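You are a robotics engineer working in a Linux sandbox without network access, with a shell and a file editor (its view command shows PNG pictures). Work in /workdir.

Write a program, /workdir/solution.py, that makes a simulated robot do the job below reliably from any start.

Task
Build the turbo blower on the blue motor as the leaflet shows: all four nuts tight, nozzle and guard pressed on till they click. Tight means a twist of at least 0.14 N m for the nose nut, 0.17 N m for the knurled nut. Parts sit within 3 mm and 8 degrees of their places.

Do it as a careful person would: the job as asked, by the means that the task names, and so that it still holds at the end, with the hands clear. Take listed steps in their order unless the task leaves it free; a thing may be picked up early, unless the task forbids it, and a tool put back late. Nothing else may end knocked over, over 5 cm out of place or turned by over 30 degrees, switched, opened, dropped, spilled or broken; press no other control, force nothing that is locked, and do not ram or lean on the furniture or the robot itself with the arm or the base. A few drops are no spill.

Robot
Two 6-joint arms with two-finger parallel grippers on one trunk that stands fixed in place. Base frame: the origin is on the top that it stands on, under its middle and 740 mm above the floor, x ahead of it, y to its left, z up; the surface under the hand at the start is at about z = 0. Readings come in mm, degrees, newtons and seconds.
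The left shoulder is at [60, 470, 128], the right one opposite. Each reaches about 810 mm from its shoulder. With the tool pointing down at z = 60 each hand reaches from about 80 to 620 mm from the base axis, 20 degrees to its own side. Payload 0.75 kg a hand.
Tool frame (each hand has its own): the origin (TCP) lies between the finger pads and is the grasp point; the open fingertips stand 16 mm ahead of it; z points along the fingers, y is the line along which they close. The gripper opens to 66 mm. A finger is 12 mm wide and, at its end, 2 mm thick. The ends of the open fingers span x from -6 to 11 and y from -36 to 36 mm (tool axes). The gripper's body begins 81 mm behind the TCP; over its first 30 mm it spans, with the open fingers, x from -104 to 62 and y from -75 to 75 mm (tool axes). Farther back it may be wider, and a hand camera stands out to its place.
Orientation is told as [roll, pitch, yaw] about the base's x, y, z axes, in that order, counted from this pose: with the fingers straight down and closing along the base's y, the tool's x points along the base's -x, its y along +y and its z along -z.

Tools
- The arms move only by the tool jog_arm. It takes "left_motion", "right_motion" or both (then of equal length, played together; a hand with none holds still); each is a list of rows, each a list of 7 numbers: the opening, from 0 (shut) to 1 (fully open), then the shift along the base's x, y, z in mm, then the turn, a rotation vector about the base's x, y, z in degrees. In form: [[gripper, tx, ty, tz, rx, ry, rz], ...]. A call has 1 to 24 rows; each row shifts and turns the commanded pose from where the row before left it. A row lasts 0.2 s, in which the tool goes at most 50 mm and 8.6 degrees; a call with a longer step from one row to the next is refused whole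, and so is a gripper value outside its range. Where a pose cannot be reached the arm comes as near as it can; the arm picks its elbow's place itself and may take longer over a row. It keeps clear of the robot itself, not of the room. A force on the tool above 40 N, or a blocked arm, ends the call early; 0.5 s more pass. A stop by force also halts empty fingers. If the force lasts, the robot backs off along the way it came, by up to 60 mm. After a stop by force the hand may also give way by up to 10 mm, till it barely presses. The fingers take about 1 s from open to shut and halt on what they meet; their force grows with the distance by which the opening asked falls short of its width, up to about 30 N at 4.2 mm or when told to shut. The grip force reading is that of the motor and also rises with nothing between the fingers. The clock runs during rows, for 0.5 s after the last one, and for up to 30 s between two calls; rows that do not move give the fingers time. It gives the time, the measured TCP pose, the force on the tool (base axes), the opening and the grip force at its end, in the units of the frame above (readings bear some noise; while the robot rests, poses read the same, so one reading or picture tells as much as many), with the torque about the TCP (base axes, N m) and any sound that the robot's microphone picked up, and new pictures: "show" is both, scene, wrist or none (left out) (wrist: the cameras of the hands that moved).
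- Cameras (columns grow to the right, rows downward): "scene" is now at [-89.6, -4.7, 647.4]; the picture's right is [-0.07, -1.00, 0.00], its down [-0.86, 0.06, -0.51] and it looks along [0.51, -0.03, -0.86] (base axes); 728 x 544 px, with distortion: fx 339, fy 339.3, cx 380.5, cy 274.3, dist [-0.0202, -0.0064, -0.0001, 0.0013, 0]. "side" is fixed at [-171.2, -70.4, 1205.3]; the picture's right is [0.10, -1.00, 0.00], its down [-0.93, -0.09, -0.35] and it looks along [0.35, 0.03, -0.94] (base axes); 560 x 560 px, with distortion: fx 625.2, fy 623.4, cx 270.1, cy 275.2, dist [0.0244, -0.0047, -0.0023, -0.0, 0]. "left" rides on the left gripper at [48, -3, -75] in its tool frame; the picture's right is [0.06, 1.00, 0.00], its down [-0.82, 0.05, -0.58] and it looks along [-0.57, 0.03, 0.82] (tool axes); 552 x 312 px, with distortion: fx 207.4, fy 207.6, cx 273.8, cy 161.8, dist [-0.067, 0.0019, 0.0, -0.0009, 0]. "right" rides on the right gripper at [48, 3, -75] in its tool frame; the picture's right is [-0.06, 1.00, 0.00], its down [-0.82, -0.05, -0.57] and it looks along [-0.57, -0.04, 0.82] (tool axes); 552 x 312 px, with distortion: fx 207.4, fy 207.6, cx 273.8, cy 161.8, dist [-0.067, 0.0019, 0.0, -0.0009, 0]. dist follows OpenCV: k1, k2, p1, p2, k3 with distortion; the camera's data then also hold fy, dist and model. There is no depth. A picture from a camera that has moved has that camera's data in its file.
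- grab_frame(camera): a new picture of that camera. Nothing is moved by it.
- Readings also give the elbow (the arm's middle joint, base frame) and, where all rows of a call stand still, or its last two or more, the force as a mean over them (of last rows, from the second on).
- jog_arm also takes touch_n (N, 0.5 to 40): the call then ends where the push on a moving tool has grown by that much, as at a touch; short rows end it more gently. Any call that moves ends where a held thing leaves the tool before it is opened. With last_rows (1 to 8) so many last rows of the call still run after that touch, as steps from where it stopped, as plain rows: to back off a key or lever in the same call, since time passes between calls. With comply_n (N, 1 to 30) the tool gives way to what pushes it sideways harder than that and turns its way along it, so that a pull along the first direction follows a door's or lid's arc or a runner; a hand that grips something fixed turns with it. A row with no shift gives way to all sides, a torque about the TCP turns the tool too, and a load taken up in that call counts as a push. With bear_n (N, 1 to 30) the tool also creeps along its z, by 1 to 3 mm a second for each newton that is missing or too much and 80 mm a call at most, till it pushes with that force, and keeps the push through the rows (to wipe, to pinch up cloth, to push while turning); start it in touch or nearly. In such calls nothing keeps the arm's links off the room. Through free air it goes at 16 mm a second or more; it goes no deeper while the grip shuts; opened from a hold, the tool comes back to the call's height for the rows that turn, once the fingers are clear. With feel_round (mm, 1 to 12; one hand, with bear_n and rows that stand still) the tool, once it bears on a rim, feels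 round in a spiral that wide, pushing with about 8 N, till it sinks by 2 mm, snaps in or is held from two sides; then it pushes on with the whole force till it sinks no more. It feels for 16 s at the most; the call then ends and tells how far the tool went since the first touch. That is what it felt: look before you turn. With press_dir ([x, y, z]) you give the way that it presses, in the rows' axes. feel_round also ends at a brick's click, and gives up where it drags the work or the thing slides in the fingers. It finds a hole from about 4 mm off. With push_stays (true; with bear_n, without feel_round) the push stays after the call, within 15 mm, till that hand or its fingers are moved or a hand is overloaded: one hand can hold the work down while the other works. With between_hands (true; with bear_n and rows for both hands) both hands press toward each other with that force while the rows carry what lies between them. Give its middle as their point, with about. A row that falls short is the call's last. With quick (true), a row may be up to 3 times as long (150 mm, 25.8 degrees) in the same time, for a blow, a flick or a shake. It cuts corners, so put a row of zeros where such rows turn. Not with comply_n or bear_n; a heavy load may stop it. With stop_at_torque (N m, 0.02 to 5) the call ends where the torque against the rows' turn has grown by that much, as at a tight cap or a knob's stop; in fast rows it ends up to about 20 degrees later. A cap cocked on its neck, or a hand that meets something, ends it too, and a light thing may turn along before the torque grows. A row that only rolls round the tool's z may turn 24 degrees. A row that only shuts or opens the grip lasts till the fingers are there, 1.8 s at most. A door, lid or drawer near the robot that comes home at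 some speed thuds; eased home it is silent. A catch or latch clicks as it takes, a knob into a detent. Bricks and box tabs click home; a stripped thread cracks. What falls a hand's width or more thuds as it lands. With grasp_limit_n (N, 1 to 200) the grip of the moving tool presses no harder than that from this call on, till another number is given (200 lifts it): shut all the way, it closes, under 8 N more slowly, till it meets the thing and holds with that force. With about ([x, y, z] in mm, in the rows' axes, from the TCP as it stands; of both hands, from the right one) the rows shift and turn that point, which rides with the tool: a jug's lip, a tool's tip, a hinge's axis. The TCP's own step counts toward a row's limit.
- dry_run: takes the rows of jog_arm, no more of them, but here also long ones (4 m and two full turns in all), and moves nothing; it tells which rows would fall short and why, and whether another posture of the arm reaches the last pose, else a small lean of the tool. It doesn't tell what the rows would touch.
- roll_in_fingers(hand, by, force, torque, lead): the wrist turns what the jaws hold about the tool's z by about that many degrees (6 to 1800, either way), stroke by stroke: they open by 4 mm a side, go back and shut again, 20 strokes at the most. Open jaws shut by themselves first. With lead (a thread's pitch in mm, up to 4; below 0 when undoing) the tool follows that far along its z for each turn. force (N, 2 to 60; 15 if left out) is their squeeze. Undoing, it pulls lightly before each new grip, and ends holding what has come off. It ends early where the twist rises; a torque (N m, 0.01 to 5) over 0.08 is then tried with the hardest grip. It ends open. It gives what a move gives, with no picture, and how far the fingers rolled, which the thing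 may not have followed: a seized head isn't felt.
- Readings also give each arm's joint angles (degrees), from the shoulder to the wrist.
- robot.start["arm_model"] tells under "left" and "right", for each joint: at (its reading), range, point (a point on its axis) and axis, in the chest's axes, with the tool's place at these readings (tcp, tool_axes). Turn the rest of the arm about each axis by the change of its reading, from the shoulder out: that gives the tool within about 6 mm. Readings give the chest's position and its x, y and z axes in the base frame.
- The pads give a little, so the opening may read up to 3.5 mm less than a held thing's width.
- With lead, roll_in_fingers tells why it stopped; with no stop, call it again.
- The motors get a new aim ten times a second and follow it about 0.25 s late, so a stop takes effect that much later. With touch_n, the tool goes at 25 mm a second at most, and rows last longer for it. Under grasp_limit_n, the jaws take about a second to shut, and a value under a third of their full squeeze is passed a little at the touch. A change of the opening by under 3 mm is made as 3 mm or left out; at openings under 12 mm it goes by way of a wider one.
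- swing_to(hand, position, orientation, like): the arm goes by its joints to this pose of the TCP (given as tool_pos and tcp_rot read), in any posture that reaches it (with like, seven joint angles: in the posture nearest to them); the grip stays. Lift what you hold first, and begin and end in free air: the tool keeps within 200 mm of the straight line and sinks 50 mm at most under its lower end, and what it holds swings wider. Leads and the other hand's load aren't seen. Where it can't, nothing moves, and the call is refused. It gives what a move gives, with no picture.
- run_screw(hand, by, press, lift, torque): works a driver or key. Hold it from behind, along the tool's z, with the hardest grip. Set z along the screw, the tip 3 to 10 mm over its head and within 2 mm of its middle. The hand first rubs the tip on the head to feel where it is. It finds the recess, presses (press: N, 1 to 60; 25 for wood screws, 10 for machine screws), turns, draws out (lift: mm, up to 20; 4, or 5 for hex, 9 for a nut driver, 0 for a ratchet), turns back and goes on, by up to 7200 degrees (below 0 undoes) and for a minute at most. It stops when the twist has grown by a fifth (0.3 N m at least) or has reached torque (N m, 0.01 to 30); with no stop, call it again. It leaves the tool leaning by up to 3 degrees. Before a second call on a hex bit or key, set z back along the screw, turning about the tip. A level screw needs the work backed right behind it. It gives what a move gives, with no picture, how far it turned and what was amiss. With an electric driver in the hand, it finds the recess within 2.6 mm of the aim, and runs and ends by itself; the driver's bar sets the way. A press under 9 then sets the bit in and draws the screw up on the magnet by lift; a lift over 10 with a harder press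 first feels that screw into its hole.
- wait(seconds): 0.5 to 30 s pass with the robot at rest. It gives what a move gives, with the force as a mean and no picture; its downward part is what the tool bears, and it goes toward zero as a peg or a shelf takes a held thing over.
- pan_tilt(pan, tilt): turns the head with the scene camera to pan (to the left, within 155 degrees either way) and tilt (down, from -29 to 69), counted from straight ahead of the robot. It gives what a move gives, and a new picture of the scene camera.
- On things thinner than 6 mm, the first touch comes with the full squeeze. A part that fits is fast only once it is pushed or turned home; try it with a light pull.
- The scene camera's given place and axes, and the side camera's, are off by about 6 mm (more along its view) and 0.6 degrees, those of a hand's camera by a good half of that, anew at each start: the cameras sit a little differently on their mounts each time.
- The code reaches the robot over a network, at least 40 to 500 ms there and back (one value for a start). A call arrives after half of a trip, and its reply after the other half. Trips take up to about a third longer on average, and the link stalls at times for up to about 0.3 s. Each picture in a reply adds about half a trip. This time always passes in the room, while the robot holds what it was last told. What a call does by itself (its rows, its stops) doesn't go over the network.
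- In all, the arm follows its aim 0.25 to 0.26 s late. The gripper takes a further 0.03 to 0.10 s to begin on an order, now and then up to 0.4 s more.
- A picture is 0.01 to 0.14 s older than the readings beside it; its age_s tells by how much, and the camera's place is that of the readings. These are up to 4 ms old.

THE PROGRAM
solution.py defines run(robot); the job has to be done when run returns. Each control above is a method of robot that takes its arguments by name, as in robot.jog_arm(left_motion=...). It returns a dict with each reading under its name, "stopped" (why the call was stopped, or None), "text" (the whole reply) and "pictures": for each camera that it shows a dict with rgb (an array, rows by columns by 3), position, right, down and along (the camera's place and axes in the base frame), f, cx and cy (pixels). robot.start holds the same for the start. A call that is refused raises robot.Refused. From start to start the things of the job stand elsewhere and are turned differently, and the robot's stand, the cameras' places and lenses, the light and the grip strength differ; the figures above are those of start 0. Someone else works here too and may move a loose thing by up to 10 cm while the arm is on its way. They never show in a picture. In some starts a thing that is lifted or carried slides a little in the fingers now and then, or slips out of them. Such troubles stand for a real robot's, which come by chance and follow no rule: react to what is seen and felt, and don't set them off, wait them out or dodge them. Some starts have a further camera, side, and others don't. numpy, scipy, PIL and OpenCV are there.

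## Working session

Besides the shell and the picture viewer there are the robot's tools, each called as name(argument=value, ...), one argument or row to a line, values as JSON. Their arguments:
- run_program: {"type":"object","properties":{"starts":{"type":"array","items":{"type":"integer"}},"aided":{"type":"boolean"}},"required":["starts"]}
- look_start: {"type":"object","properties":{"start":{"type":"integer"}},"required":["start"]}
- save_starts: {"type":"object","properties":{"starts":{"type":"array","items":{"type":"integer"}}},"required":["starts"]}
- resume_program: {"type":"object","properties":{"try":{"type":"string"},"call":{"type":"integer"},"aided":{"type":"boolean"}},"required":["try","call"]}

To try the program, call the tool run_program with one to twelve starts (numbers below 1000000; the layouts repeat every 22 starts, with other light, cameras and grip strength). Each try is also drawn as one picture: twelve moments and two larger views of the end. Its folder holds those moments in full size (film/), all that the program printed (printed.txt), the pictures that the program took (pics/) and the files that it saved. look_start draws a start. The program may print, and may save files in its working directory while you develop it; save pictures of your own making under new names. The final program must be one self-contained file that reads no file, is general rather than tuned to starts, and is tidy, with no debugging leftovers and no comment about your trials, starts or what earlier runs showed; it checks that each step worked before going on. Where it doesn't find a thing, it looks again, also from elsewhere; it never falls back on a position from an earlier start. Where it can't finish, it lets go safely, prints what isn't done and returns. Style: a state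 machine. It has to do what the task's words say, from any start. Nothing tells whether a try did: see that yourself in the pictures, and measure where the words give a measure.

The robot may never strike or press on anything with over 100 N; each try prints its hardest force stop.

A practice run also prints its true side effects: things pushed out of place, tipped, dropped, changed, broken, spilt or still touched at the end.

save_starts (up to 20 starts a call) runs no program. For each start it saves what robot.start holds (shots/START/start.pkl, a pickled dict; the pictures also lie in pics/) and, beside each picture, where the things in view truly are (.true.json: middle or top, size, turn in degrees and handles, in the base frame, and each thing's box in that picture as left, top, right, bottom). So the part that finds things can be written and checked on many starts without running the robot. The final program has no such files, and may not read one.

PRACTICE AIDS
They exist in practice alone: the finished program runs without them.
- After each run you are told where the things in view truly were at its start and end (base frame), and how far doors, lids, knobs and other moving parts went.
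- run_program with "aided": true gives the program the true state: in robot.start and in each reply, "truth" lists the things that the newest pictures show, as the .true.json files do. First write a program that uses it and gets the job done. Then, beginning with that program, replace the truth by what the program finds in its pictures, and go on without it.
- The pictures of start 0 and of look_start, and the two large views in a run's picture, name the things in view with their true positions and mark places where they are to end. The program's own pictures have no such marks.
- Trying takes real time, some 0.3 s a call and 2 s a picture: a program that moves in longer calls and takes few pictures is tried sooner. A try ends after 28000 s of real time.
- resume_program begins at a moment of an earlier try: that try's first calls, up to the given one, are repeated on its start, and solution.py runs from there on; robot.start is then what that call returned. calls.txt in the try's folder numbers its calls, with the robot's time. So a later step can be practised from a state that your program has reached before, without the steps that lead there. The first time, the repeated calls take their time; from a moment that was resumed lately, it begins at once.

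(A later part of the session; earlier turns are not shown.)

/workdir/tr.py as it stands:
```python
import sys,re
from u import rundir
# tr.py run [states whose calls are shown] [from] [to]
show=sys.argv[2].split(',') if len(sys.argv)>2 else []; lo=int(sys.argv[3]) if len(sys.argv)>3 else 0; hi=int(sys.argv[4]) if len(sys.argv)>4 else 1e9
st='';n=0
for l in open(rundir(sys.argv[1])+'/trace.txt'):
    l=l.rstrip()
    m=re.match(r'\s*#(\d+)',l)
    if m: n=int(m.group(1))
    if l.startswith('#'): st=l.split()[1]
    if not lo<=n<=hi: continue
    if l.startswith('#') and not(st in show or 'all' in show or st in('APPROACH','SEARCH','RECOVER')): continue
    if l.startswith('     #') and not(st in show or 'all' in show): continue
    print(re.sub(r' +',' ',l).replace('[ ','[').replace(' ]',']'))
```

run_program(
  starts=[65,66,67,68,69,70,71,72,73,74,75,76],
  aided=true,
)

```text
start 65: the program ran to its end; ended at 1836 s after 760 calls; force stops 0; side effects: none; picture: runs/051_start65/film.png
truly, at the start (base frame, mm): foil bearing middle [452.0, 94.0, 11.0], turned -2.0 degrees; thrust collar middle [186.0, 496.0, 8.0], turned 87.0 degrees; small impeller middle [140.0, 93.0, 23.0], turned 162.0 degrees; spacer sleeve middle [476.0, 237.0, 8.0], turned 124.0 degrees; diffuser vane middle [424.0, 273.0, 12.0], turned 59.0 degrees; diffuser vane middle [505.0, 40.0, 12.0], turned -80.0 degrees; diffuser vane middle [464.0, 506.0, 12.0], turned 79.0 degrees; diffuser vane middle [284.0, 406.0, 12.0], turned 28.0 degrees; diffuser vane middle [226.0, 250.0, 12.0], turned -81.0 degrees; diffuser vane middle [438.0, 169.0, 12.0], turned 170.0 degrees; diffuser vane middle [298.0, 325.0, 12.0], turned -35.0 degrees; scroll casing middle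 [386.0, -147.0, 35.0], turned -96.0 degrees; nose nut middle [266.0, 215.0, 10.0], turned 53.0 degrees; knurled nut middle [189.0, -16.0, 9.0], turned 62.0 degrees; knurled nut middle [358.0, -337.0, 9.0], turned 31.0 degrees; knurled nut middle [451.0, -285.0, 9.0], turned 86.0 degrees
truly, at the end (base frame, mm): foil bearing middle [320.0, 50.0, 59.0], turned -4.0 degrees; thrust collar middle [320.0, 50.0, 78.0], turned 115.0 degrees; small impeller middle [320.0, 50.0, 108.0], turned 100.0 degrees; spacer sleeve middle [320.0, 50.0, 138.0], turned 136.0 degrees; diffuser vane middle [343.0, 97.0, 88.0], turned 126.0 degrees; diffuser vane middle [320.0, -2.0, 88.0], turned -30.0 degrees; diffuser vane middle [371.0, 62.0, 88.0], turned 73.0 degrees; diffuser vane middle [361.0, 18.0, 88.0], turned 21.0 degrees; diffuser vane middle [280.0, 17.0, 88.0], turned -81.0 degrees; diffuser vane middle [269.0, 62.0, 88.0], turned -133.0 degrees; diffuser vane middle [297.0, 97.0, 88.0], turned 176.0 degrees; scroll casing middle [317.0, 42.0, 119.0], turned -90.0 degrees; nose nut middle [320.0, 50.0, 158.0], turned 98.0 degrees; knurled nut middle [386.0, 96.0, 131.0], turned 100.0 degrees; knurled nut middle [259.0, 101.0, 131.0], turned -6.0 degrees; knurled nut middle [341.0, -27.0, 131.0], turned -143.0 degrees
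end DONE left 0 built 18 calls 760 ['#591 the knurled nut is not to be found'] 1

start 66: the program ran to its end; ended at 1592 s after 525 calls; force stops 1, the hardest at 40 N; side effects: none; picture: runs/051_start66/film.png
truly, at the start (base frame, mm): foil bearing middle [425.0, 77.0, 11.0], turned -8.0 degrees; thrust collar middle [322.0, 387.0, 8.0], turned 58.0 degrees; small impeller middle [230.0, 233.0, 23.0], turned 158.0 degrees; spacer sleeve middle [196.0, -67.0, 8.0], turned -18.0 degrees; diffuser vane middle [303.0, 61.0, 12.0], turned 120.0 degrees; diffuser vane middle [298.0, 180.0, 12.0], turned 89.0 degrees; diffuser vane middle [221.0, 117.0, 12.0], turned 32.0 degrees; diffuser vane middle [358.0, 457.0, 12.0], turned 52.0 degrees; diffuser vane middle [317.0, 266.0, 12.0], turned 115.0 degrees; diffuser vane middle [288.0, 119.0, 12.0], turned 63.0 degrees; diffuser vane middle [429.0, 279.0, 12.0], turned -137.0 degrees; scroll casing middle [380.0, -275.0, 35.0], turned 177.0 degrees; nose nut middle [131.0, 196.0, 10.0], turned -84.0 degrees; knurled nut middle [223.0, -298.0, 9.0], turned -41.0 degrees; knurled nut middle [262.0, -202.0, 9.0], turned -178.0 degrees; knurled nut middle [108.0, -344.0, 9.0], turned 106.0 degrees
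truly, at the end (base frame, mm): foil bearing middle [320.0, -50.0, 59.0], turned 34.0 degrees; thrust collar middle [320.0, -50.0, 78.0], turned -61.0 degrees; small impeller middle [230.0, 233.0, 23.0], turned 158.0 degrees; spacer sleeve middle [196.0, -67.0, 8.0], turned -18.0 degrees; diffuser vane middle [326.0, -104.0, 99.0], turned 47.0 degrees; diffuser vane middle [269.0, -38.0, 88.0], turned -133.0 degrees; diffuser vane middle [279.0, -83.0, 88.0], turned -81.0 degrees; diffuser vane middle [361.0, -82.0, 88.0], turned 21.0 degrees; diffuser vane middle [297.0, -3.0, 88.0], turned 176.0 degrees; diffuser vane middle [343.0, -3.0, 88.0], turned 124.0 degrees; diffuser vane middle [371.0, -38.0, 88.0], turned 73.0 degrees; scroll casing middle [380.0, -275.0, 35.0], turned 177.0 degrees; nose nut middle [131.0, 196.0, 10.0], turned -84.0 degrees; knurled nut middle [223.0, -298.0, 9.0], turned -41.0 degrees; knurled nut middle [262.0, -202.0, 9.0], turned -178.0 degrees; knurled nut middle [108.0, -344.0, 9.0], turned 106.0 degrees
end DONE left 10 built 8 calls 525 ['#90 the thrust collar does not go in', '#300 stopped in row 4 (right hand): the force', '#393 the diffuser vane is not in its seat', '#429 the diffuser vane is not to be found', '#479 the diffuser vane is not to be found'] 6

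start 67: the program ran to its end; ended at 1853 s after 738 calls; force stops 0; side effects: none; picture: runs/051_start67/film.png
truly, at the start (base frame, mm): foil bearing middle [300.0, 197.0, 11.0], turned -122.0 degrees; thrust collar middle [467.0, 377.0, 8.0], turned -102.0 degrees; small impeller middle [276.0, 372.0, 23.0], turned -131.0 degrees; spacer sleeve middle [264.0, 52.0, 8.0], turned 65.0 degrees; diffuser vane middle [181.0, 24.0, 12.0], turned 171.0 degrees; diffuser vane middle [428.0, 5.0, 3.0], turned 80.0 degrees; diffuser vane middle [235.0, 219.0, 12.0], turned 87.0 degrees; diffuser vane middle [130.0, 176.0, 12.0], turned 89.0 degrees; diffuser vane middle [480.0, 136.0, 12.0], turned 124.0 degrees; diffuser vane middle [424.0, 74.0, 12.0], turned -97.0 degrees; diffuser vane middle [490.0, 46.0, 12.0], turned 9.0 degrees; scroll casing middle [363.0, -255.0, 35.0], turned -129.0 degrees; nose nut middle [124.0, -84.0, 10.0], turned -153.0 degrees; knurled nut middle [198.0, -56.0, 9.0], turned 124.0 degrees; knurled nut middle [73.0, -107.0, 9.0], turned 33.0 degrees; knurled nut middle [106.0, -215.0, 9.0], turned 101.0 degrees
truly, at the end (base frame, mm): foil bearing middle [320.0, -50.0, 59.0], turned 120.0 degrees; small impeller middle [320.0, -50.0, 108.0], turned -45.0 degrees; spacer sleeve middle [320.0, -50.0, 138.0], turned 116.0 degrees; diffuser vane middle [371.0, -38.0, 88.0], turned 73.0 degrees; diffuser vane middle [361.0, -82.0, 88.0], turned 21.0 degrees; diffuser vane middle [269.0, -39.0, 88.0], turned -133.0 degrees; diffuser vane middle [320.0, -102.0, 88.0], turned -30.0 degrees; diffuser vane middle [298.0, -3.0, 88.0], turned 177.0 degrees; diffuser vane middle [343.0, -3.0, 88.0], turned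 125.0 degrees; diffuser vane middle [279.0, -82.0, 88.0], turned -81.0 degrees; scroll casing middle [316.0, -58.0, 119.0], turned -90.0 degrees; nose nut middle [320.0, -50.0, 158.0], turned -120.0 degrees; knurled nut middle [386.0, -4.0, 131.0], turned 129.0 degrees; knurled nut middle [259.0, 2.0, 131.0], turned -35.0 degrees; knurled nut middle [341.0, -127.0, 131.0], turned -163.0 degrees; inlet nozzle middle [321.0, -49.0, 163.0], turned -96.0 degrees
end DONE left 0 built 18 calls 738 [] 0

start 68: the program ran to its end; ended at 1775 s after 701 calls; force stops 0; side effects: none; picture: runs/051_start68/film.png
truly, at the start (base frame, mm): foil bearing middle [191.0, 250.0, 11.0], turned -141.0 degrees; thrust collar middle [277.0, 487.0, 8.0], turned 101.0 degrees; small impeller middle [-37.0, 239.0, 23.0], turned 121.0 degrees; spacer sleeve middle [467.0, 222.0, 8.0], turned 94.0 degrees; diffuser vane middle [269.0, 175.0, 12.0], turned -146.0 degrees; diffuser vane middle [398.0, 163.0, 12.0], turned -48.0 degrees; diffuser vane middle [391.0, 346.0, 12.0], turned 109.0 degrees; diffuser vane middle [241.0, 341.0, 12.0], turned -61.0 degrees; diffuser vane middle [462.0, 464.0, 12.0], turned -180.0 degrees; diffuser vane middle [92.0, 44.0, 12.0], turned -143.0 degrees; diffuser vane middle [348.0, 170.0, 12.0], turned 146.0 degrees; scroll casing middle [386.0, -131.0, 35.0], turned 79.0 degrees; nose nut middle [338.0, -301.0, 10.0], turned 150.0 degrees; knurled nut middle [158.0, -306.0, 9.0], turned 104.0 degrees; knurled nut middle [144.0, -127.0, 9.0], turned -35.0 degrees; knurled nut middle [202.0, -113.0, 9.0], turned 161.0 degrees
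truly, at the end (base frame, mm): foil bearing middle [270.0, 50.0, 59.0], turned -143.0 degrees; thrust collar middle [270.0, 50.0, 78.0], turned 176.0 degrees; small impeller middle [270.0, 50.0, 108.0], turned -147.0 degrees; spacer sleeve middle [270.0, 50.0, 138.0], turned -151.0 degrees; diffuser vane middle [270.0, -2.0, 88.0], turned -30.0 degrees; diffuser vane middle [310.0, 18.0, 88.0], turned 22.0 degrees; diffuser vane middle [247.0, 97.0, 88.0], turned 176.0 degrees; diffuser vane middle [220.0, 61.0, 88.0], turned -133.0 degrees; diffuser vane middle [293.0, 96.0, 88.0], turned 124.0 degrees; diffuser vane middle [230.0, 17.0, 88.0], turned -81.0 degrees; diffuser vane middle [321.0, 61.0, 88.0], turned 73.0 degrees; scroll casing middle [266.0, 42.0, 119.0], turned -90.0 degrees; nose nut middle [270.0, 50.0, 158.0], turned 35.0 degrees; knurled nut middle [336.0, 96.0, 131.0], turned 140.0 degrees; knurled nut middle [291.0, -27.0, 131.0], turned 49.0 degrees; knurled nut middle [209.0, 101.0, 131.0], turned -135.0 degrees
end DONE left 0 built 18 calls 701 [] 0

start 69: the program ran to its end; ended at 1341 s after 635 calls; force stops 0; side effects: none; picture: runs/051_start69/film.png
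truly, at the start (base frame, mm): foil bearing middle [188.0, 126.0, 11.0], turned 126.0 degrees; thrust collar middle [169.0, 212.0, 8.0], turned 92.0 degrees; small impeller middle [360.0, 534.0, 23.0], turned 176.0 degrees; spacer sleeve middle [170.0, 327.0, 8.0], turned 165.0 degrees; diffuser vane middle [208.0, 285.0, 12.0], turned 66.0 degrees; diffuser vane middle [310.0, 276.0, 12.0], turned 116.0 degrees; diffuser vane middle [347.0, 229.0, 12.0], turned -140.0 degrees; diffuser vane middle [393.0, 170.0, 12.0], turned -2.0 degrees; diffuser vane middle [446.0, 341.0, 12.0], turned 87.0 degrees; diffuser vane middle [298.0, 443.0, 12.0], turned 29.0 degrees; diffuser vane middle [318.0, 160.0, 12.0], turned 55.0 degrees; scroll casing middle [446.0, -204.0, 35.0], turned -172.0 degrees; nose nut middle [146.0, 3.0, 10.0], turned -176.0 degrees; knurled nut middle [300.0, -153.0, 9.0], turned -33.0 degrees; knurled nut middle [64.0, -148.0, 9.0], turned 1.0 degrees; knurled nut middle [180.0, -179.0, 9.0], turned 163.0 degrees
truly, at the end (base frame, mm): foil bearing middle [320.0, 50.0, 59.0], turned 125.0 degrees; thrust collar middle [320.0, 50.0, 78.0], turned 137.0 degrees; small impeller middle [320.0, 50.0, 108.0], turned -154.0 degrees; spacer sleeve middle [320.0, 50.0, 138.0], turned -60.0 degrees; diffuser vane middle [361.0, 17.0, 88.0], turned 21.0 degrees; diffuser vane middle [371.0, 62.0, 88.0], turned 73.0 degrees; diffuser vane middle [269.0, 61.0, 88.0], turned -133.0 degrees; diffuser vane middle [343.0, 97.0, 88.0], turned 124.0 degrees; diffuser vane middle [298.0, 97.0, 88.0], turned 176.0 degrees; diffuser vane middle [280.0, 17.0, 88.0], turned -81.0 degrees; diffuser vane middle [320.0, -2.0, 88.0], turned -30.0 degrees; scroll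 casing middle [446.0, -204.0, 35.0], turned -172.0 degrees; nose nut middle [130.0, 60.0, 10.0], turned -90.0 degrees; knurled nut middle [300.0, -153.0, 9.0], turned -33.0 degrees; knurled nut middle [64.0, -148.0, 9.0], turned 1.0 degrees; knurled nut middle [180.0, -179.0, 9.0], turned 163.0 degrees
end DONE left 7 built 11 calls 635 [] 0

start 70: the program ran to its end; ended at 1627 s after 724 calls; force stops 0; side effects: none; picture: runs/051_start70/film.png
truly, at the start (base frame, mm): foil bearing middle [84.0, 69.0, 11.0], turned -32.0 degrees; thrust collar middle [319.0, 236.0, 8.0], turned 124.0 degrees; small impeller middle [265.0, 326.0, 23.0], turned -25.0 degrees; spacer sleeve middle [451.0, 230.0, 8.0], turned -16.0 degrees; diffuser vane middle [297.0, 116.0, 12.0], turned 74.0 degrees; diffuser vane middle [491.0, 319.0, 12.0], turned 113.0 degrees; diffuser vane middle [173.0, 36.0, 12.0], turned 155.0 degrees; diffuser vane middle [260.0, 413.0, 12.0], turned 148.0 degrees; diffuser vane middle [264.0, 201.0, 12.0], turned 70.0 degrees; diffuser vane middle [456.0, 137.0, 12.0], turned -124.0 degrees; scroll casing middle [464.0, -204.0, 35.0], turned -122.0 degrees; nose nut middle [213.0, 92.0, 10.0], turned 52.0 degrees; knurled nut middle [225.0, -140.0, 9.0], turned 144.0 degrees; knurled nut middle [399.0, -378.0, 9.0], turned -33.0 degrees; knurled nut middle [332.0, -389.0, 9.0], turned 159.0 degrees; inlet nozzle middle [163.0, -228.0, 18.0], turned 15.0 degrees
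truly, at the end (base frame, mm): foil bearing middle [320.0, 0.0, 59.0], turned 117.0 degrees; thrust collar middle [320.0, 0.0, 78.0], turned 64.0 degrees; small impeller middle [320.0, 0.0, 108.0], turned -87.0 degrees; diffuser vane middle [361.0, -32.0, 88.0], turned 22.0 degrees; diffuser vane middle [297.0, 47.0, 88.0], turned 176.0 degrees; diffuser vane middle [279.0, -32.0, 88.0], turned -81.0 degrees; diffuser vane middle [371.0, 12.0, 88.0], turned 73.0 degrees; diffuser vane middle [269.0, 11.0, 88.0], turned -133.0 degrees; scroll casing middle [315.0, -8.0, 119.0], turned -90.0 degrees; nose nut middle [320.0, 0.0, 158.0], turned -80.0 degrees; knurled nut middle [386.0, 46.0, 131.0], turned 30.0 degrees; knurled nut middle [341.0, -77.0, 131.0], turned 67.0 degrees; knurled nut middle [259.0, 51.0, 131.0], turned 168.0 degrees; inlet nozzle middle [319.0, 0.0, 163.0], turned 15.0 degrees; inlet guard middle [319.0, 0.0, 185.0], turned -111.0 degrees
end DONE left 0 built 18 calls 724 ['#66 the thrust collar is no longer there'] 1

start 71: the program ran to its end; ended at 1892 s after 811 calls; force stops 5, the hardest at 59 N; side effects: none; picture: runs/051_start71/film.png
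truly, at the start (base frame, mm): foil bearing middle [220.0, 409.0, 11.0], turned 39.0 degrees; thrust collar middle [121.0, 98.0, 8.0], turned 173.0 degrees; small impeller middle [209.0, 188.0, 23.0], turned 108.0 degrees; spacer sleeve middle [445.0, 306.0, 8.0], turned 74.0 degrees; diffuser vane middle [226.0, 106.0, 12.0], turned -55.0 degrees; diffuser vane middle [283.0, 470.0, 12.0], turned 79.0 degrees; diffuser vane middle [386.0, 430.0, 3.0], turned -124.0 degrees; diffuser vane middle [434.0, 139.0, 12.0], turned 76.0 degrees; diffuser vane middle [446.0, 185.0, 12.0], turned -86.0 degrees; diffuser vane middle [420.0, -6.0, 12.0], turned 89.0 degrees; diffuser vane middle [429.0, -75.0, 12.0], turned -170.0 degrees; scroll casing middle [427.0, -431.0, 35.0], turned -86.0 degrees; nose nut middle [187.0, -415.0, 10.0], turned 59.0 degrees; knurled nut middle [222.0, 54.0, 9.0], turned 152.0 degrees; knurled nut middle [162.0, -240.0, 9.0], turned 98.0 degrees; knurled nut middle [467.0, -16.0, 9.0], turned 15.0 degrees
truly, at the end (base frame, mm): foil bearing middle [320.0, 0.0, 59.0], turned 130.0 degrees; thrust collar middle [320.0, 0.0, 78.0], turned 84.0 degrees; small impeller middle [321.0, 0.0, 108.0], turned -16.0 degrees; spacer sleeve middle [320.0, 0.0, 138.0], turned -49.0 degrees; diffuser vane middle [320.0, -52.0, 88.0], turned -30.0 degrees; diffuser vane middle [343.0, 47.0, 88.0], turned 124.0 degrees; diffuser vane middle [371.0, 12.0, 88.0], turned 73.0 degrees; diffuser vane middle [269.0, 11.0, 88.0], turned -133.0 degrees; diffuser vane middle [298.0, 47.0, 88.0], turned 176.0 degrees; diffuser vane middle [361.0, -32.0, 88.0], turned 22.0 degrees; diffuser vane middle [279.0, -33.0, 88.0], turned -81.0 degrees; scroll casing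 middle [316.0, -9.0, 119.0], turned -90.0 degrees; nose nut middle [320.0, 0.0, 158.0], turned 38.0 degrees; knurled nut middle [386.0, 46.0, 131.0], turned 126.0 degrees; knurled nut middle [341.0, -77.0, 131.0], turned -148.0 degrees; knurled nut middle [259.0, 51.0, 131.0], turned 105.0 degrees
end DONE left 0 built 18 calls 811 ['#209 stopped in row 7 (left hand): the force ', '#272 stopped in row 1 (left hand): the held t', '#295 stopped in row 1 (left hand): the force ', '#770 stopped in row 3 (right hand): the force', '#773 stopped in row 3 (right hand): the force'] 6

start 72: the program ran to its end; ended at 1675 s after 752 calls; force stops 0; side effects: none; picture: runs/051_start72/film.png
truly, at the start (base frame, mm): foil bearing middle [249.0, 278.0, 11.0], turned -38.0 degrees; thrust collar middle [246.0, 107.0, 8.0], turned -90.0 degrees; small impeller middle [161.0, 341.0, 23.0], turned -61.0 degrees; spacer sleeve middle [409.0, -108.0, 8.0], turned -15.0 degrees; diffuser vane middle [419.0, 276.0, 12.0], turned -154.0 degrees; diffuser vane middle [276.0, 6.0, 12.0], turned 127.0 degrees; diffuser vane middle [182.0, 31.0, 12.0], turned -132.0 degrees; diffuser vane middle [90.0, 136.0, 12.0], turned -22.0 degrees; diffuser vane middle [391.0, -67.0, 12.0], turned -103.0 degrees; diffuser vane middle [413.0, 125.0, 12.0], turned 155.0 degrees; diffuser vane middle [135.0, -92.0, 12.0], turned 99.0 degrees; scroll casing middle [447.0, -355.0, 35.0], turned 87.0 degrees; nose nut middle [93.0, -205.0, 10.0], turned 94.0 degrees; knurled nut middle [324.0, -328.0, 9.0], turned 18.0 degrees; knurled nut middle [269.0, -241.0, 9.0], turned 119.0 degrees; knurled nut middle [266.0, -437.0, 9.0], turned 128.0 degrees
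truly, at the end (base frame, mm): foil bearing middle [270.0, -100.0, 59.0], turned -34.0 degrees; thrust collar middle [270.0, -100.0, 78.0], turned 118.0 degrees; small impeller middle [270.0, -101.0, 108.0], turned -137.0 degrees; spacer sleeve middle [270.0, -100.0, 138.0], turned -170.0 degrees; diffuser vane middle [321.0, -89.0, 88.0], turned 73.0 degrees; diffuser vane middle [270.0, -152.0, 88.0], turned -29.0 degrees; diffuser vane middle [248.0, -53.0, 88.0], turned 176.0 degrees; diffuser vane middle [230.0, -133.0, 88.0], turned -81.0 degrees; diffuser vane middle [220.0, -88.0, 88.0], turned -134.0 degrees; diffuser vane middle [311.0, -132.0, 88.0], turned 21.0 degrees; scroll casing middle [265.0, -108.0, 119.0], turned -90.0 degrees; nose nut middle [270.0, -100.0, 158.0], turned -111.0 degrees; knurled nut middle [291.0, -177.0, 131.0], turned 85.0 degrees; knurled nut middle [336.0, -54.0, 131.0], turned -78.0 degrees; knurled nut middle [209.0, -49.0, 131.0], turned 75.0 degrees; inlet nozzle middle [270.0, -99.0, 163.0], turned 113.0 degrees
end DONE left 0 built 18 calls 752 [] 0

start 73: the program ran to its end; ended at 1819 s after 798 calls; force stops 0; side effects: none; picture: runs/051_start73/film.png
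truly, at the start (base frame, mm): foil bearing middle [261.0, 557.0, 11.0], turned -8.0 degrees; thrust collar middle [20.0, 152.0, 8.0], turned -140.0 degrees; small impeller middle [264.0, 276.0, 23.0], turned -68.0 degrees; spacer sleeve middle [519.0, 107.0, 8.0], turned 37.0 degrees; diffuser vane middle [483.0, 131.0, 12.0], turned -109.0 degrees; diffuser vane middle [372.0, 198.0, 12.0], turned -26.0 degrees; diffuser vane middle [213.0, 389.0, 12.0], turned -131.0 degrees; diffuser vane middle [111.0, 158.0, 12.0], turned 166.0 degrees; diffuser vane middle [201.0, 185.0, 12.0], turned 162.0 degrees; diffuser vane middle [453.0, 305.0, 12.0], turned -131.0 degrees; diffuser vane middle [330.0, -68.0, 12.0], turned 12.0 degrees; scroll casing middle [467.0, -124.0, 35.0], turned -163.0 degrees; nose nut middle [461.0, 66.0, 10.0], turned -45.0 degrees; knurled nut middle [46.0, -79.0, 9.0], turned 115.0 degrees; knurled nut middle [218.0, 133.0, 9.0], turned 111.0 degrees; knurled nut middle [175.0, 78.0, 9.0], turned -134.0 degrees
truly, at the end (base frame, mm): foil bearing middle [320.0, 100.0, 59.0], turned -11.0 degrees; thrust collar middle [320.0, 100.0, 78.0], turned 18.0 degrees; small impeller middle [320.0, 100.0, 108.0], turned 18.0 degrees; spacer sleeve middle [320.0, 100.0, 138.0], turned 78.0 degrees; diffuser vane middle [371.0, 112.0, 88.0], turned 73.0 degrees; diffuser vane middle [343.0, 146.0, 88.0], turned 124.0 degrees; diffuser vane middle [320.0, 48.0, 88.0], turned -30.0 degrees; diffuser vane middle [298.0, 147.0, 88.0], turned 176.0 degrees; diffuser vane middle [280.0, 67.0, 88.0], turned -81.0 degrees; diffuser vane middle [269.0, 111.0, 88.0], turned -133.0 degrees; scroll casing middle [316.0, 92.0, 119.0], turned -90.0 degrees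; nose nut middle [320.0, 100.0, 158.0], turned -96.0 degrees; knurled nut middle [386.0, 146.0, 131.0], turned 17.0 degrees; knurled nut middle [341.0, 23.0, 131.0], turned -18.0 degrees; knurled nut middle [259.0, 151.0, 131.0], turned -21.0 degrees; inlet nozzle middle [320.0, 101.0, 163.0], turned -10.0 degrees
end DONE left 0 built 18 calls 798 ['#132 the vane does not go into its slot'] 1

start 74: the program ran to its end; ended at 1550 s after 676 calls; force stops 0; side effects: none; picture: runs/051_start74/film.png
truly, at the start (base frame, mm): foil bearing middle [431.0, 38.0, 11.0], turned 135.0 degrees; thrust collar middle [271.0, 111.0, 8.0], turned -2.0 degrees; small impeller middle [40.0, 129.0, 23.0], turned 35.0 degrees; spacer sleeve middle [386.0, -201.0, 8.0], turned 27.0 degrees; diffuser vane middle [170.0, 287.0, 12.0], turned -157.0 degrees; diffuser vane middle [394.0, 449.0, 12.0], turned 24.0 degrees; diffuser vane middle [80.0, 257.0, 12.0], turned 28.0 degrees; diffuser vane middle [421.0, 355.0, 14.0], turned -13.0 degrees; diffuser vane middle [473.0, 380.0, 12.0], turned 179.0 degrees; diffuser vane middle [527.0, -104.0, 12.0], turned 19.0 degrees; diffuser vane middle [192.0, -94.0, 12.0], turned -2.0 degrees; scroll casing middle [577.0, -232.0, 35.0], turned -76.0 degrees; nose nut middle [340.0, -234.0, 10.0], turned 19.0 degrees; knurled nut middle [263.0, -263.0, 9.0], turned -150.0 degrees; knurled nut middle [186.0, -191.0, 9.0], turned -72.0 degrees; knurled nut middle [355.0, -388.0, 9.0], turned -96.0 degrees
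truly, at the end (base frame, mm): foil bearing middle [320.0, -50.0, 59.0], turned 166.0 degrees; thrust collar middle [320.0, -50.0, 78.0], turned 44.0 degrees; small impeller middle [320.0, -50.0, 108.0], turned 32.0 degrees; spacer sleeve middle [320.0, -50.0, 138.0], turned -37.0 degrees; diffuser vane middle [320.0, -102.0, 88.0], turned -30.0 degrees; diffuser vane middle [297.0, -3.0, 88.0], turned 176.0 degrees; diffuser vane middle [361.0, -82.0, 88.0], turned 21.0 degrees; diffuser vane middle [269.0, -38.0, 88.0], turned -133.0 degrees; diffuser vane middle [343.0, -3.0, 88.0], turned 124.0 degrees; diffuser vane middle [371.0, -39.0, 88.0], turned 73.0 degrees; diffuser vane middle [280.0, -82.0, 88.0], turned -81.0 degrees; scroll casing middle [317.0, -59.0, 119.0], turned -90.0 degrees; nose nut middle [320.0, -50.0, 158.0], turned -94.0 degrees; knurled nut middle [259.0, 1.0, 131.0], turned 157.0 degrees; knurled nut middle [341.0, -127.0, 131.0], turned 7.0 degrees; knurled nut middle [386.0, -4.0, 131.0], turned 179.0 degrees
end DONE left 0 built 18 calls 676 [] 0

start 75: the program ran to its end; ended at 1675 s after 743 calls; force stops 0; side effects: none; picture: runs/051_start75/film.png
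truly, at the start (base frame, mm): foil bearing middle [213.0, 319.0, 11.0], turned 113.0 degrees; thrust collar middle [113.0, 261.0, 8.0], turned 132.0 degrees; small impeller middle [281.0, 455.0, 23.0], turned -149.0 degrees; spacer sleeve middle [37.0, 272.0, 8.0], turned -107.0 degrees; diffuser vane middle [296.0, 244.0, 12.0], turned -175.0 degrees; diffuser vane middle [471.0, 121.0, 12.0], turned -73.0 degrees; diffuser vane middle [289.0, 287.0, 12.0], turned 128.0 degrees; diffuser vane middle [420.0, 501.0, 12.0], turned -143.0 degrees; diffuser vane middle [278.0, 179.0, 12.0], turned -80.0 degrees; diffuser vane middle [466.0, 294.0, 12.0], turned 158.0 degrees; diffuser vane middle [418.0, 18.0, 12.0], turned 122.0 degrees; scroll casing middle [528.0, -199.0, 35.0], turned 151.0 degrees; nose nut middle [214.0, 115.0, 10.0], turned 157.0 degrees; knurled nut middle [380.0, -225.0, 9.0], turned 178.0 degrees; knurled nut middle [274.0, -330.0, 9.0], turned -141.0 degrees; knurled nut middle [219.0, -6.0, 9.0], turned -87.0 degrees
truly, at the end (base frame, mm): foil bearing middle [320.0, 50.0, 59.0], turned 112.0 degrees; thrust collar middle [320.0, 50.0, 78.0], turned -63.0 degrees; small impeller middle [320.0, 50.0, 108.0], turned -90.0 degrees; spacer sleeve middle [320.0, 50.0, 138.0], turned -82.0 degrees; diffuser vane middle [297.0, 97.0, 88.0], turned 176.0 degrees; diffuser vane middle [279.0, 18.0, 88.0], turned -81.0 degrees; diffuser vane middle [371.0, 61.0, 88.0], turned 73.0 degrees; diffuser vane middle [361.0, 17.0, 88.0], turned 21.0 degrees; diffuser vane middle [320.0, -2.0, 88.0], turned -30.0 degrees; diffuser vane middle [343.0, 96.0, 88.0], turned 124.0 degrees; scroll casing middle [316.0, 42.0, 119.0], turned -90.0 degrees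; nose nut middle [320.0, 50.0, 158.0], turned 14.0 degrees; knurled nut middle [386.0, 96.0, 131.0], turned -14.0 degrees; knurled nut middle [341.0, -27.0, 131.0], turned -92.0 degrees; knurled nut middle [259.0, 101.0, 131.0], turned 129.0 degrees; inlet nozzle middle [321.0, 51.0, 163.0], turned -34.0 degrees
end DONE left 0 built 18 calls 743 ['#722 the guard does not go in'] 1

start 76: the program ran to its end; ended at 1896 s after 712 calls; force stops 0; side effects: none; picture: runs/051_start76/film.png
truly, at the start (base frame, mm): foil bearing middle [239.0, -199.0, 11.0], turned -22.0 degrees; thrust collar middle [243.0, 82.0, 8.0], turned -71.0 degrees; small impeller middle [116.0, 287.0, 23.0], turned 38.0 degrees; spacer sleeve middle [135.0, -121.0, 8.0], turned -172.0 degrees; diffuser vane middle [277.0, 149.0, 12.0], turned 122.0 degrees; diffuser vane middle [181.0, 44.0, 12.0], turned -164.0 degrees; diffuser vane middle [431.0, -85.0, 12.0], turned -80.0 degrees; diffuser vane middle [464.0, 145.0, 12.0], turned -100.0 degrees; diffuser vane middle [311.0, -3.0, 12.0], turned 0.0 degrees; diffuser vane middle [197.0, -53.0, 12.0], turned -101.0 degrees; diffuser vane middle [518.0, -124.0, 12.0], turned -46.0 degrees; scroll casing middle [556.0, -290.0, 35.0], turned 55.0 degrees; nose nut middle [308.0, -235.0, 10.0], turned 144.0 degrees; knurled nut middle [326.0, -440.0, 9.0], turned 27.0 degrees; knurled nut middle [179.0, -195.0, 9.0], turned -22.0 degrees; knurled nut middle [413.0, -500.0, 9.0], turned 57.0 degrees
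truly, at the end (base frame, mm): foil bearing middle [320.0, -100.0, 59.0], turned -21.0 degrees; thrust collar middle [320.0, -100.0, 78.0], turned -13.0 degrees; small impeller middle [320.0, -100.0, 108.0], turned -54.0 degrees; spacer sleeve middle [320.0, -100.0, 138.0], turned -69.0 degrees; diffuser vane middle [343.0, -53.0, 88.0], turned 124.0 degrees; diffuser vane middle [371.0, -88.0, 88.0], turned 73.0 degrees; diffuser vane middle [320.0, -152.0, 88.0], turned -30.0 degrees; diffuser vane middle [279.0, -133.0, 88.0], turned -81.0 degrees; diffuser vane middle [269.0, -89.0, 88.0], turned -133.0 degrees; diffuser vane middle [361.0, -132.0, 88.0], turned 21.0 degrees; diffuser vane middle [298.0, -53.0, 88.0], turned 175.0 degrees; scroll casing middle [316.0, -108.0, 119.0], turned -90.0 degrees; nose nut middle [320.0, -100.0, 158.0], turned 134.0 degrees; knurled nut middle [386.0, -54.0, 131.0], turned -160.0 degrees; knurled nut middle [259.0, -49.0, 131.0], turned -134.0 degrees; knurled nut middle [341.0, -177.0, 131.0], turned 140.0 degrees
end DONE left 0 built 18 calls 712 ['#332 the spacer sleeve is no longer there'] 1
```

```bash
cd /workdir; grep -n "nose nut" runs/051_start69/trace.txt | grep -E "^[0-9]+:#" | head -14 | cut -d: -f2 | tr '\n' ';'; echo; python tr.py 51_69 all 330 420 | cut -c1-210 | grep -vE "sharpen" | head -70
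```

```text
#313 NEXT nose nut left 7 cpu 63;#314 APPROACH nose nut left 7 cpu 64;#316 GRASP nose nut left 7 cpu 65;#321 CARRY nose nut left 7 cpu 66;#323 SET_DOWN nose nut left 7 cpu 66;#329 APPROACH nose nut left 7 cpu 66;#330 GRASP nose nut left 7 cpu 67;#338 CARRY nose nut left 7 cpu 67;#339 SET_DOWN nose nut left 7 cpu 67;#345 APPROACH nose nut left 7 cpu 67;#346 GRASP nose nut left 7 cpu 68;#354 CARRY nose nut left 7 cpu 68;#355 SET_DOWN nose nut left 7 cpu 68;#361 APPROACH nose nut left 7 cpu 68;
 #330 l rows 4 w 31.9 gf 0 F [0. 2. -8.] at [127. 48. 81.]
 examine nose nut share 0.79 n 69 seen 1.00 [0.8 -0.1 0.2 0.5 0. 0.] at [132.6 40.4 9.2] TRUE c[128. 39. 10.] z[-4. 24.] yaw -90 tilt 90
#330 GRASP nose nut left 7 cpu 67
 #331 l rows 5 w 31.9 gf 0 F [1. -0. 5.] rel [1.4 -0.2 -26. -0.1 -0.1 0.1]
 #332 l rows 6 w 31.9 gf 0 F [0. -3. 5.] rel [1.6 0.6 1.6 -0. -0.1 0.3]
 #333 l rows 2 w 31.9 gf 0 F [-3. 15. -1.] rel [-1.9 -1.5 0. -0.3 -0.1 0.3]
 #334 l rows 2 w 31.9 gf 0 F [0. 3. 3.] rel [-0.5 -1.6 -0.2 -0.3 -0.1 -0.]
 #335 l rows 2 w 31.9 gf 0 F [0. 2. 1.] rel [-0.3 -0.2 -0.1 -0.7 -0. -0.]
 #336 l rows 3 w 18.5 gf 33 F [1. -3. 5.] rel [-0.1 -0.1 0. -0.7 -0. -0.]
 #337 l rows 2 w 18.5 gf 33 F [0. -2. -8.] rel [0.9 1.4 -6.7 -0.8 0.2 -0.]
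 #338 l rows 8 w 18.5 gf 33 F [0. -0. -8.] rel [1.9 3.6 -55.3 -0.9 0.2 0.1]
 in_hand nose nut share 0.88 n 77 seen 1.00 [1.1 -0.2 0.2 -2.5 -0.3 -0.] at [131. 44.7 63.6] TRUE c[127. 44. 65.] z[51. 79.] yaw -90 tilt 90
#338 CARRY nose nut left 7 cpu 67
 #339 l rows 6 w 18.5 gf 33 F [0. -5. 3.] rel [-25. 1.5 1.3 -0. -0. -0.3]
 in_hand nose nut share 0.97 n 85 seen 1.00 [0.9 0. 0.3 0.1 -0.1 -0.] at [136.6 61.5 34.2] TRUE c[132. 60. 37.] z[23. 51.] yaw -91 tilt 90
#339 SET_DOWN nose nut left 7 cpu 67
 #340 l rows 4 w 18.5 gf 33 F [0. -3. 5.] rel [-1.9 1.5 1.8 0.1 -0.1 0.1]
 #341 l rows 2 w 18.5 gf 33 F [-1. 7. 0.] rel [-2.6 0.8 -1.8 0.2 0. 0.4]
 #342 l rows 2 w 18.5 gf 33 F [-3. 13. -1.] rel [-4.7 -1.5 1.1 0.1 -0. 0.]
 #343 l rows 4 w 18.5 gf 33 F [0. -3. 5.] rel [0.6 -1.8 1.1 0.1 -0. -0.1]
 #344 l rows 3 w 32.5 gf 0 F [-1. 6. -1.] rel [0.6 -1.3 1.3 0.1 -0. 0.]
 #345 l rows 8 w 32.5 gf 0 F [-1. -0. -8.] at [131. 58. 82.]
#345 APPROACH nose nut left 7 cpu 67
 #346 l rows 4 w 32.5 gf 0 F [2. -15. -1.] at [134. 58. 78.]
 examine nose nut share 0.79 n 69 seen 1.00 [0.7 0.1 0.1 0.7 -0. 0.] at [134.3 54.8 9.3] TRUE c[130. 54. 10.] z[-4. 24.] yaw -91 tilt 90
#346 GRASP nose nut left 7 cpu 68
 #347 l rows 5 w 32.5 gf 0 F [0. -3. 6.] rel [0.1 -0.1 -24.5 -0.1 -0.1 -0.]
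 #348 l rows 6 w 32.5 gf 0 F [1. -4. 6.] rel [0.9 2. 1.1 -0. 0. 0.3]
 #349 l rows 2 w 32.5 gf 0 F [-1. -4. 5.] rel [0.7 0.1 2.6 0.4 -0.1 0.3]
 #350 l rows 2 w 32.5 gf 0 F [-3. 13. -1.] rel [-1.8 0.3 0.2 0. 0. 0.3]
 #351 l rows 2 w 32.5 gf 0 F [-2. 12. 0.] rel [-0.6 -0.2 -0.1 0.1 0. 0.3]
 #352 l rows 3 w 18.5 gf 33 F [0. 3. 3.] rel [-0.5 -0.5 -0.2 0.1 0. -0.1]
 #353 l rows 2 w 18.5 gf 34 F [0. -2. -8.] rel [0.1 -0.8 -6.3 0.1 -0.1 -0.1]
 #354 l rows 8 w 18.5 gf 33 F [-0. 0. -8.] rel [0.4 -2.1 -55.1 0.1 -0.1 -0.]
 in_hand nose nut share 0.84 n 74 seen 1.00 [1.3 -0.2 0.8 -1.4 -0.4 -0.] at [134. 52.3 63.1] TRUE c[130. 51. 65.] z[51. 79.] yaw -91 tilt 90
#354 CARRY nose nut left 7 cpu 68
 #355 l rows 6 w 18.5 gf 33 F [0. -2. 6.] rel [-23.3 1. 1.2 0.1 -0. 0.4]
 in_hand nose nut share 0.91 n 80 seen 1.00 [1. 0. 0.4 -0.1 -0.2 0.] at [136.7 61.4 32.1] TRUE c[132. 60. 35.] z[21. 49.] yaw -90 tilt 90
#355 SET_DOWN nose nut left 7 cpu 68
 #356 l rows 4 w 18.5 gf 33 F [1. -4. 7.] rel [-1.8 1.8 1.7 -0.1 -0.2 0.4]
 #357 l rows 2 w 18.5 gf 33 F [-1. 10. -0.] rel [-3.4 -0.6 -2.2 -0.2 0.3 0.2]
 #358 l rows 2 w 18.5 gf 33 F [-3. 10. -0.] rel [-3.3 -0.4 -0.4 -0.2 0.3 0.2]
 #359 l rows 5 w 18.5 gf 33 F [-0. -1. 4.] rel [2.6 -0.3 0.3 -0.2 0.3 0.1]
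 #360 l rows 3 w 32.5 gf 0 F [-1. 6. -1.] rel [2.5 -0.1 0.7 -0.2 0.1 0.2]
 #361 l rows 8 w 32.5 gf 0 F [-0. 0. -8.] at [131. 60. 80.]
#361 APPROACH nose nut left 7 cpu 68
 #362 l rows 4 w 32.5 gf 0 F [3. -11. 2.] at [131. 62. 78.]
 examine nose nut share 0.79 n 69 seen 1.00 [0.4 0.1 0.3 -0. 0. -0.] at [134.5 60. 9.6] TRUE c[131. 59. 10.] z[-4. 24.] yaw -90 tilt 90
#362 GRASP nose nut left 7 cpu 69
 #363 l rows 5 w 32.5 gf 0 F [1. -2. 5.] rel [-2.2 0.1 -23.5 -0.2 -0.1 -0.1]
 #364 l rows 2 w 32.5 gf 0 F [1. -2. 3.] rel [0.5 1.4 -21.3 -0.5 -0.1 0.1]
 #365 l rows 2 w 32.5 gf 0 F [-2. 12. -2.] rel [0.6 -0.7 -27.6 -0.9 0. 0.1]
 #366 l rows 6 w 32.5 gf 0 F [0. -2. 6.] rel [1. -1. -2.8 -0.3 -0.1 0.1]
 #367 l rows 2 w 32.5 gf 0 F [-1. -3. 5.] rel [-0.5 -0.2 -0.2 -0.3 -0.1 -0.]
 #368 l rows 3 w 18.5 gf 33 F [0. -3. 8.] rel [-0.7 -0.5 0. -0.2 -0.1 0.1]
 #369 l rows 2 w 18.5 gf 33 F [-1. 1. -9.] rel [-0.6 0. -3.9 -0.3 -0.1 0.1]
 #370 l rows 8 w 18.5 gf 33 F [1. 0. -8.] rel [-0.6 0.4 -55.1 -0.3 -0. 0.2]
 in_hand nose nut share 0.75 n 66 seen 1.00 [1.2 -0.2 0.6 -0.8 -0.5 0.] at [134.8 60.9 63.6] TRUE c[131. 60. 65.] z[51. 79.] yaw -90 tilt 90
#370 CARRY nose nut left 7 cpu 69
 #371 l rows 6 w 18.5 gf 33 F [-0. -1. 5.] rel [-23.7 0.7 -1.2 -0.1 0.2 0.2]
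 in_hand nose nut share 0.91 n 80 seen 1.00 [1.2 0.1 0.4 0.3 -0.2 0.] at [134.3 60.9 32.4] TRUE c[130. 60. 35.] z[21. 49.] yaw -91 tilt 91
#371 SET_DOWN nose nut left 7 cpu 70
 #372 l rows 4 w 18.5 gf 33 F [1. -3. 5.] rel [-2.3 0.7 -0.6 0.1 -0. 0.]
 #373 l rows 2 w 18.5 gf 33 F [-2. 8. 1.] rel [-3.6 -0.1 0.2 -0. 0.1 0.3]
 #374 l rows 4 w 18.5 gf 33 F [0. -2. 6.] rel [1.2 0. 1.2 0.1 -0. -0.1]
 #375 l rows 3 w 32.5 gf 0 F [-1. 7. 2.] rel [3.5 1.1 1. 0.1 0.1 0.3]
 #376 l rows 8 w 32.5 gf 0 F [1. 1. -8.] at [131. 61. 80.]
#376 APPROACH nose nut left 7 cpu 70
 #377 l rows 4 w 32.5 gf 0 F [2. -14. -0.] at [131. 62. 79.]
 examine nose nut share 0.79 n 69 seen 1.00 [0.5 -0. 0.5 0.7 0. 0.] at [135.1 57.9 9.5] TRUE c[131. 57. 10.] z[-3. 23.] yaw -91 tilt 90
```

```bash
cd /workdir && wc -l src/*
```

```text
   105 src/a_geom.py
   217 src/b_vision.py
   123 src/c_shapes.py
   119 src/d_parts.py
   279 src/e_arm.py
   168 src/f_room.py
   138 src/g_cal.py
   297 src/h_plan.py
   229 src/j_find.py
   103 src/k_look.py
   608 src/m_build.py
  2386 total
```

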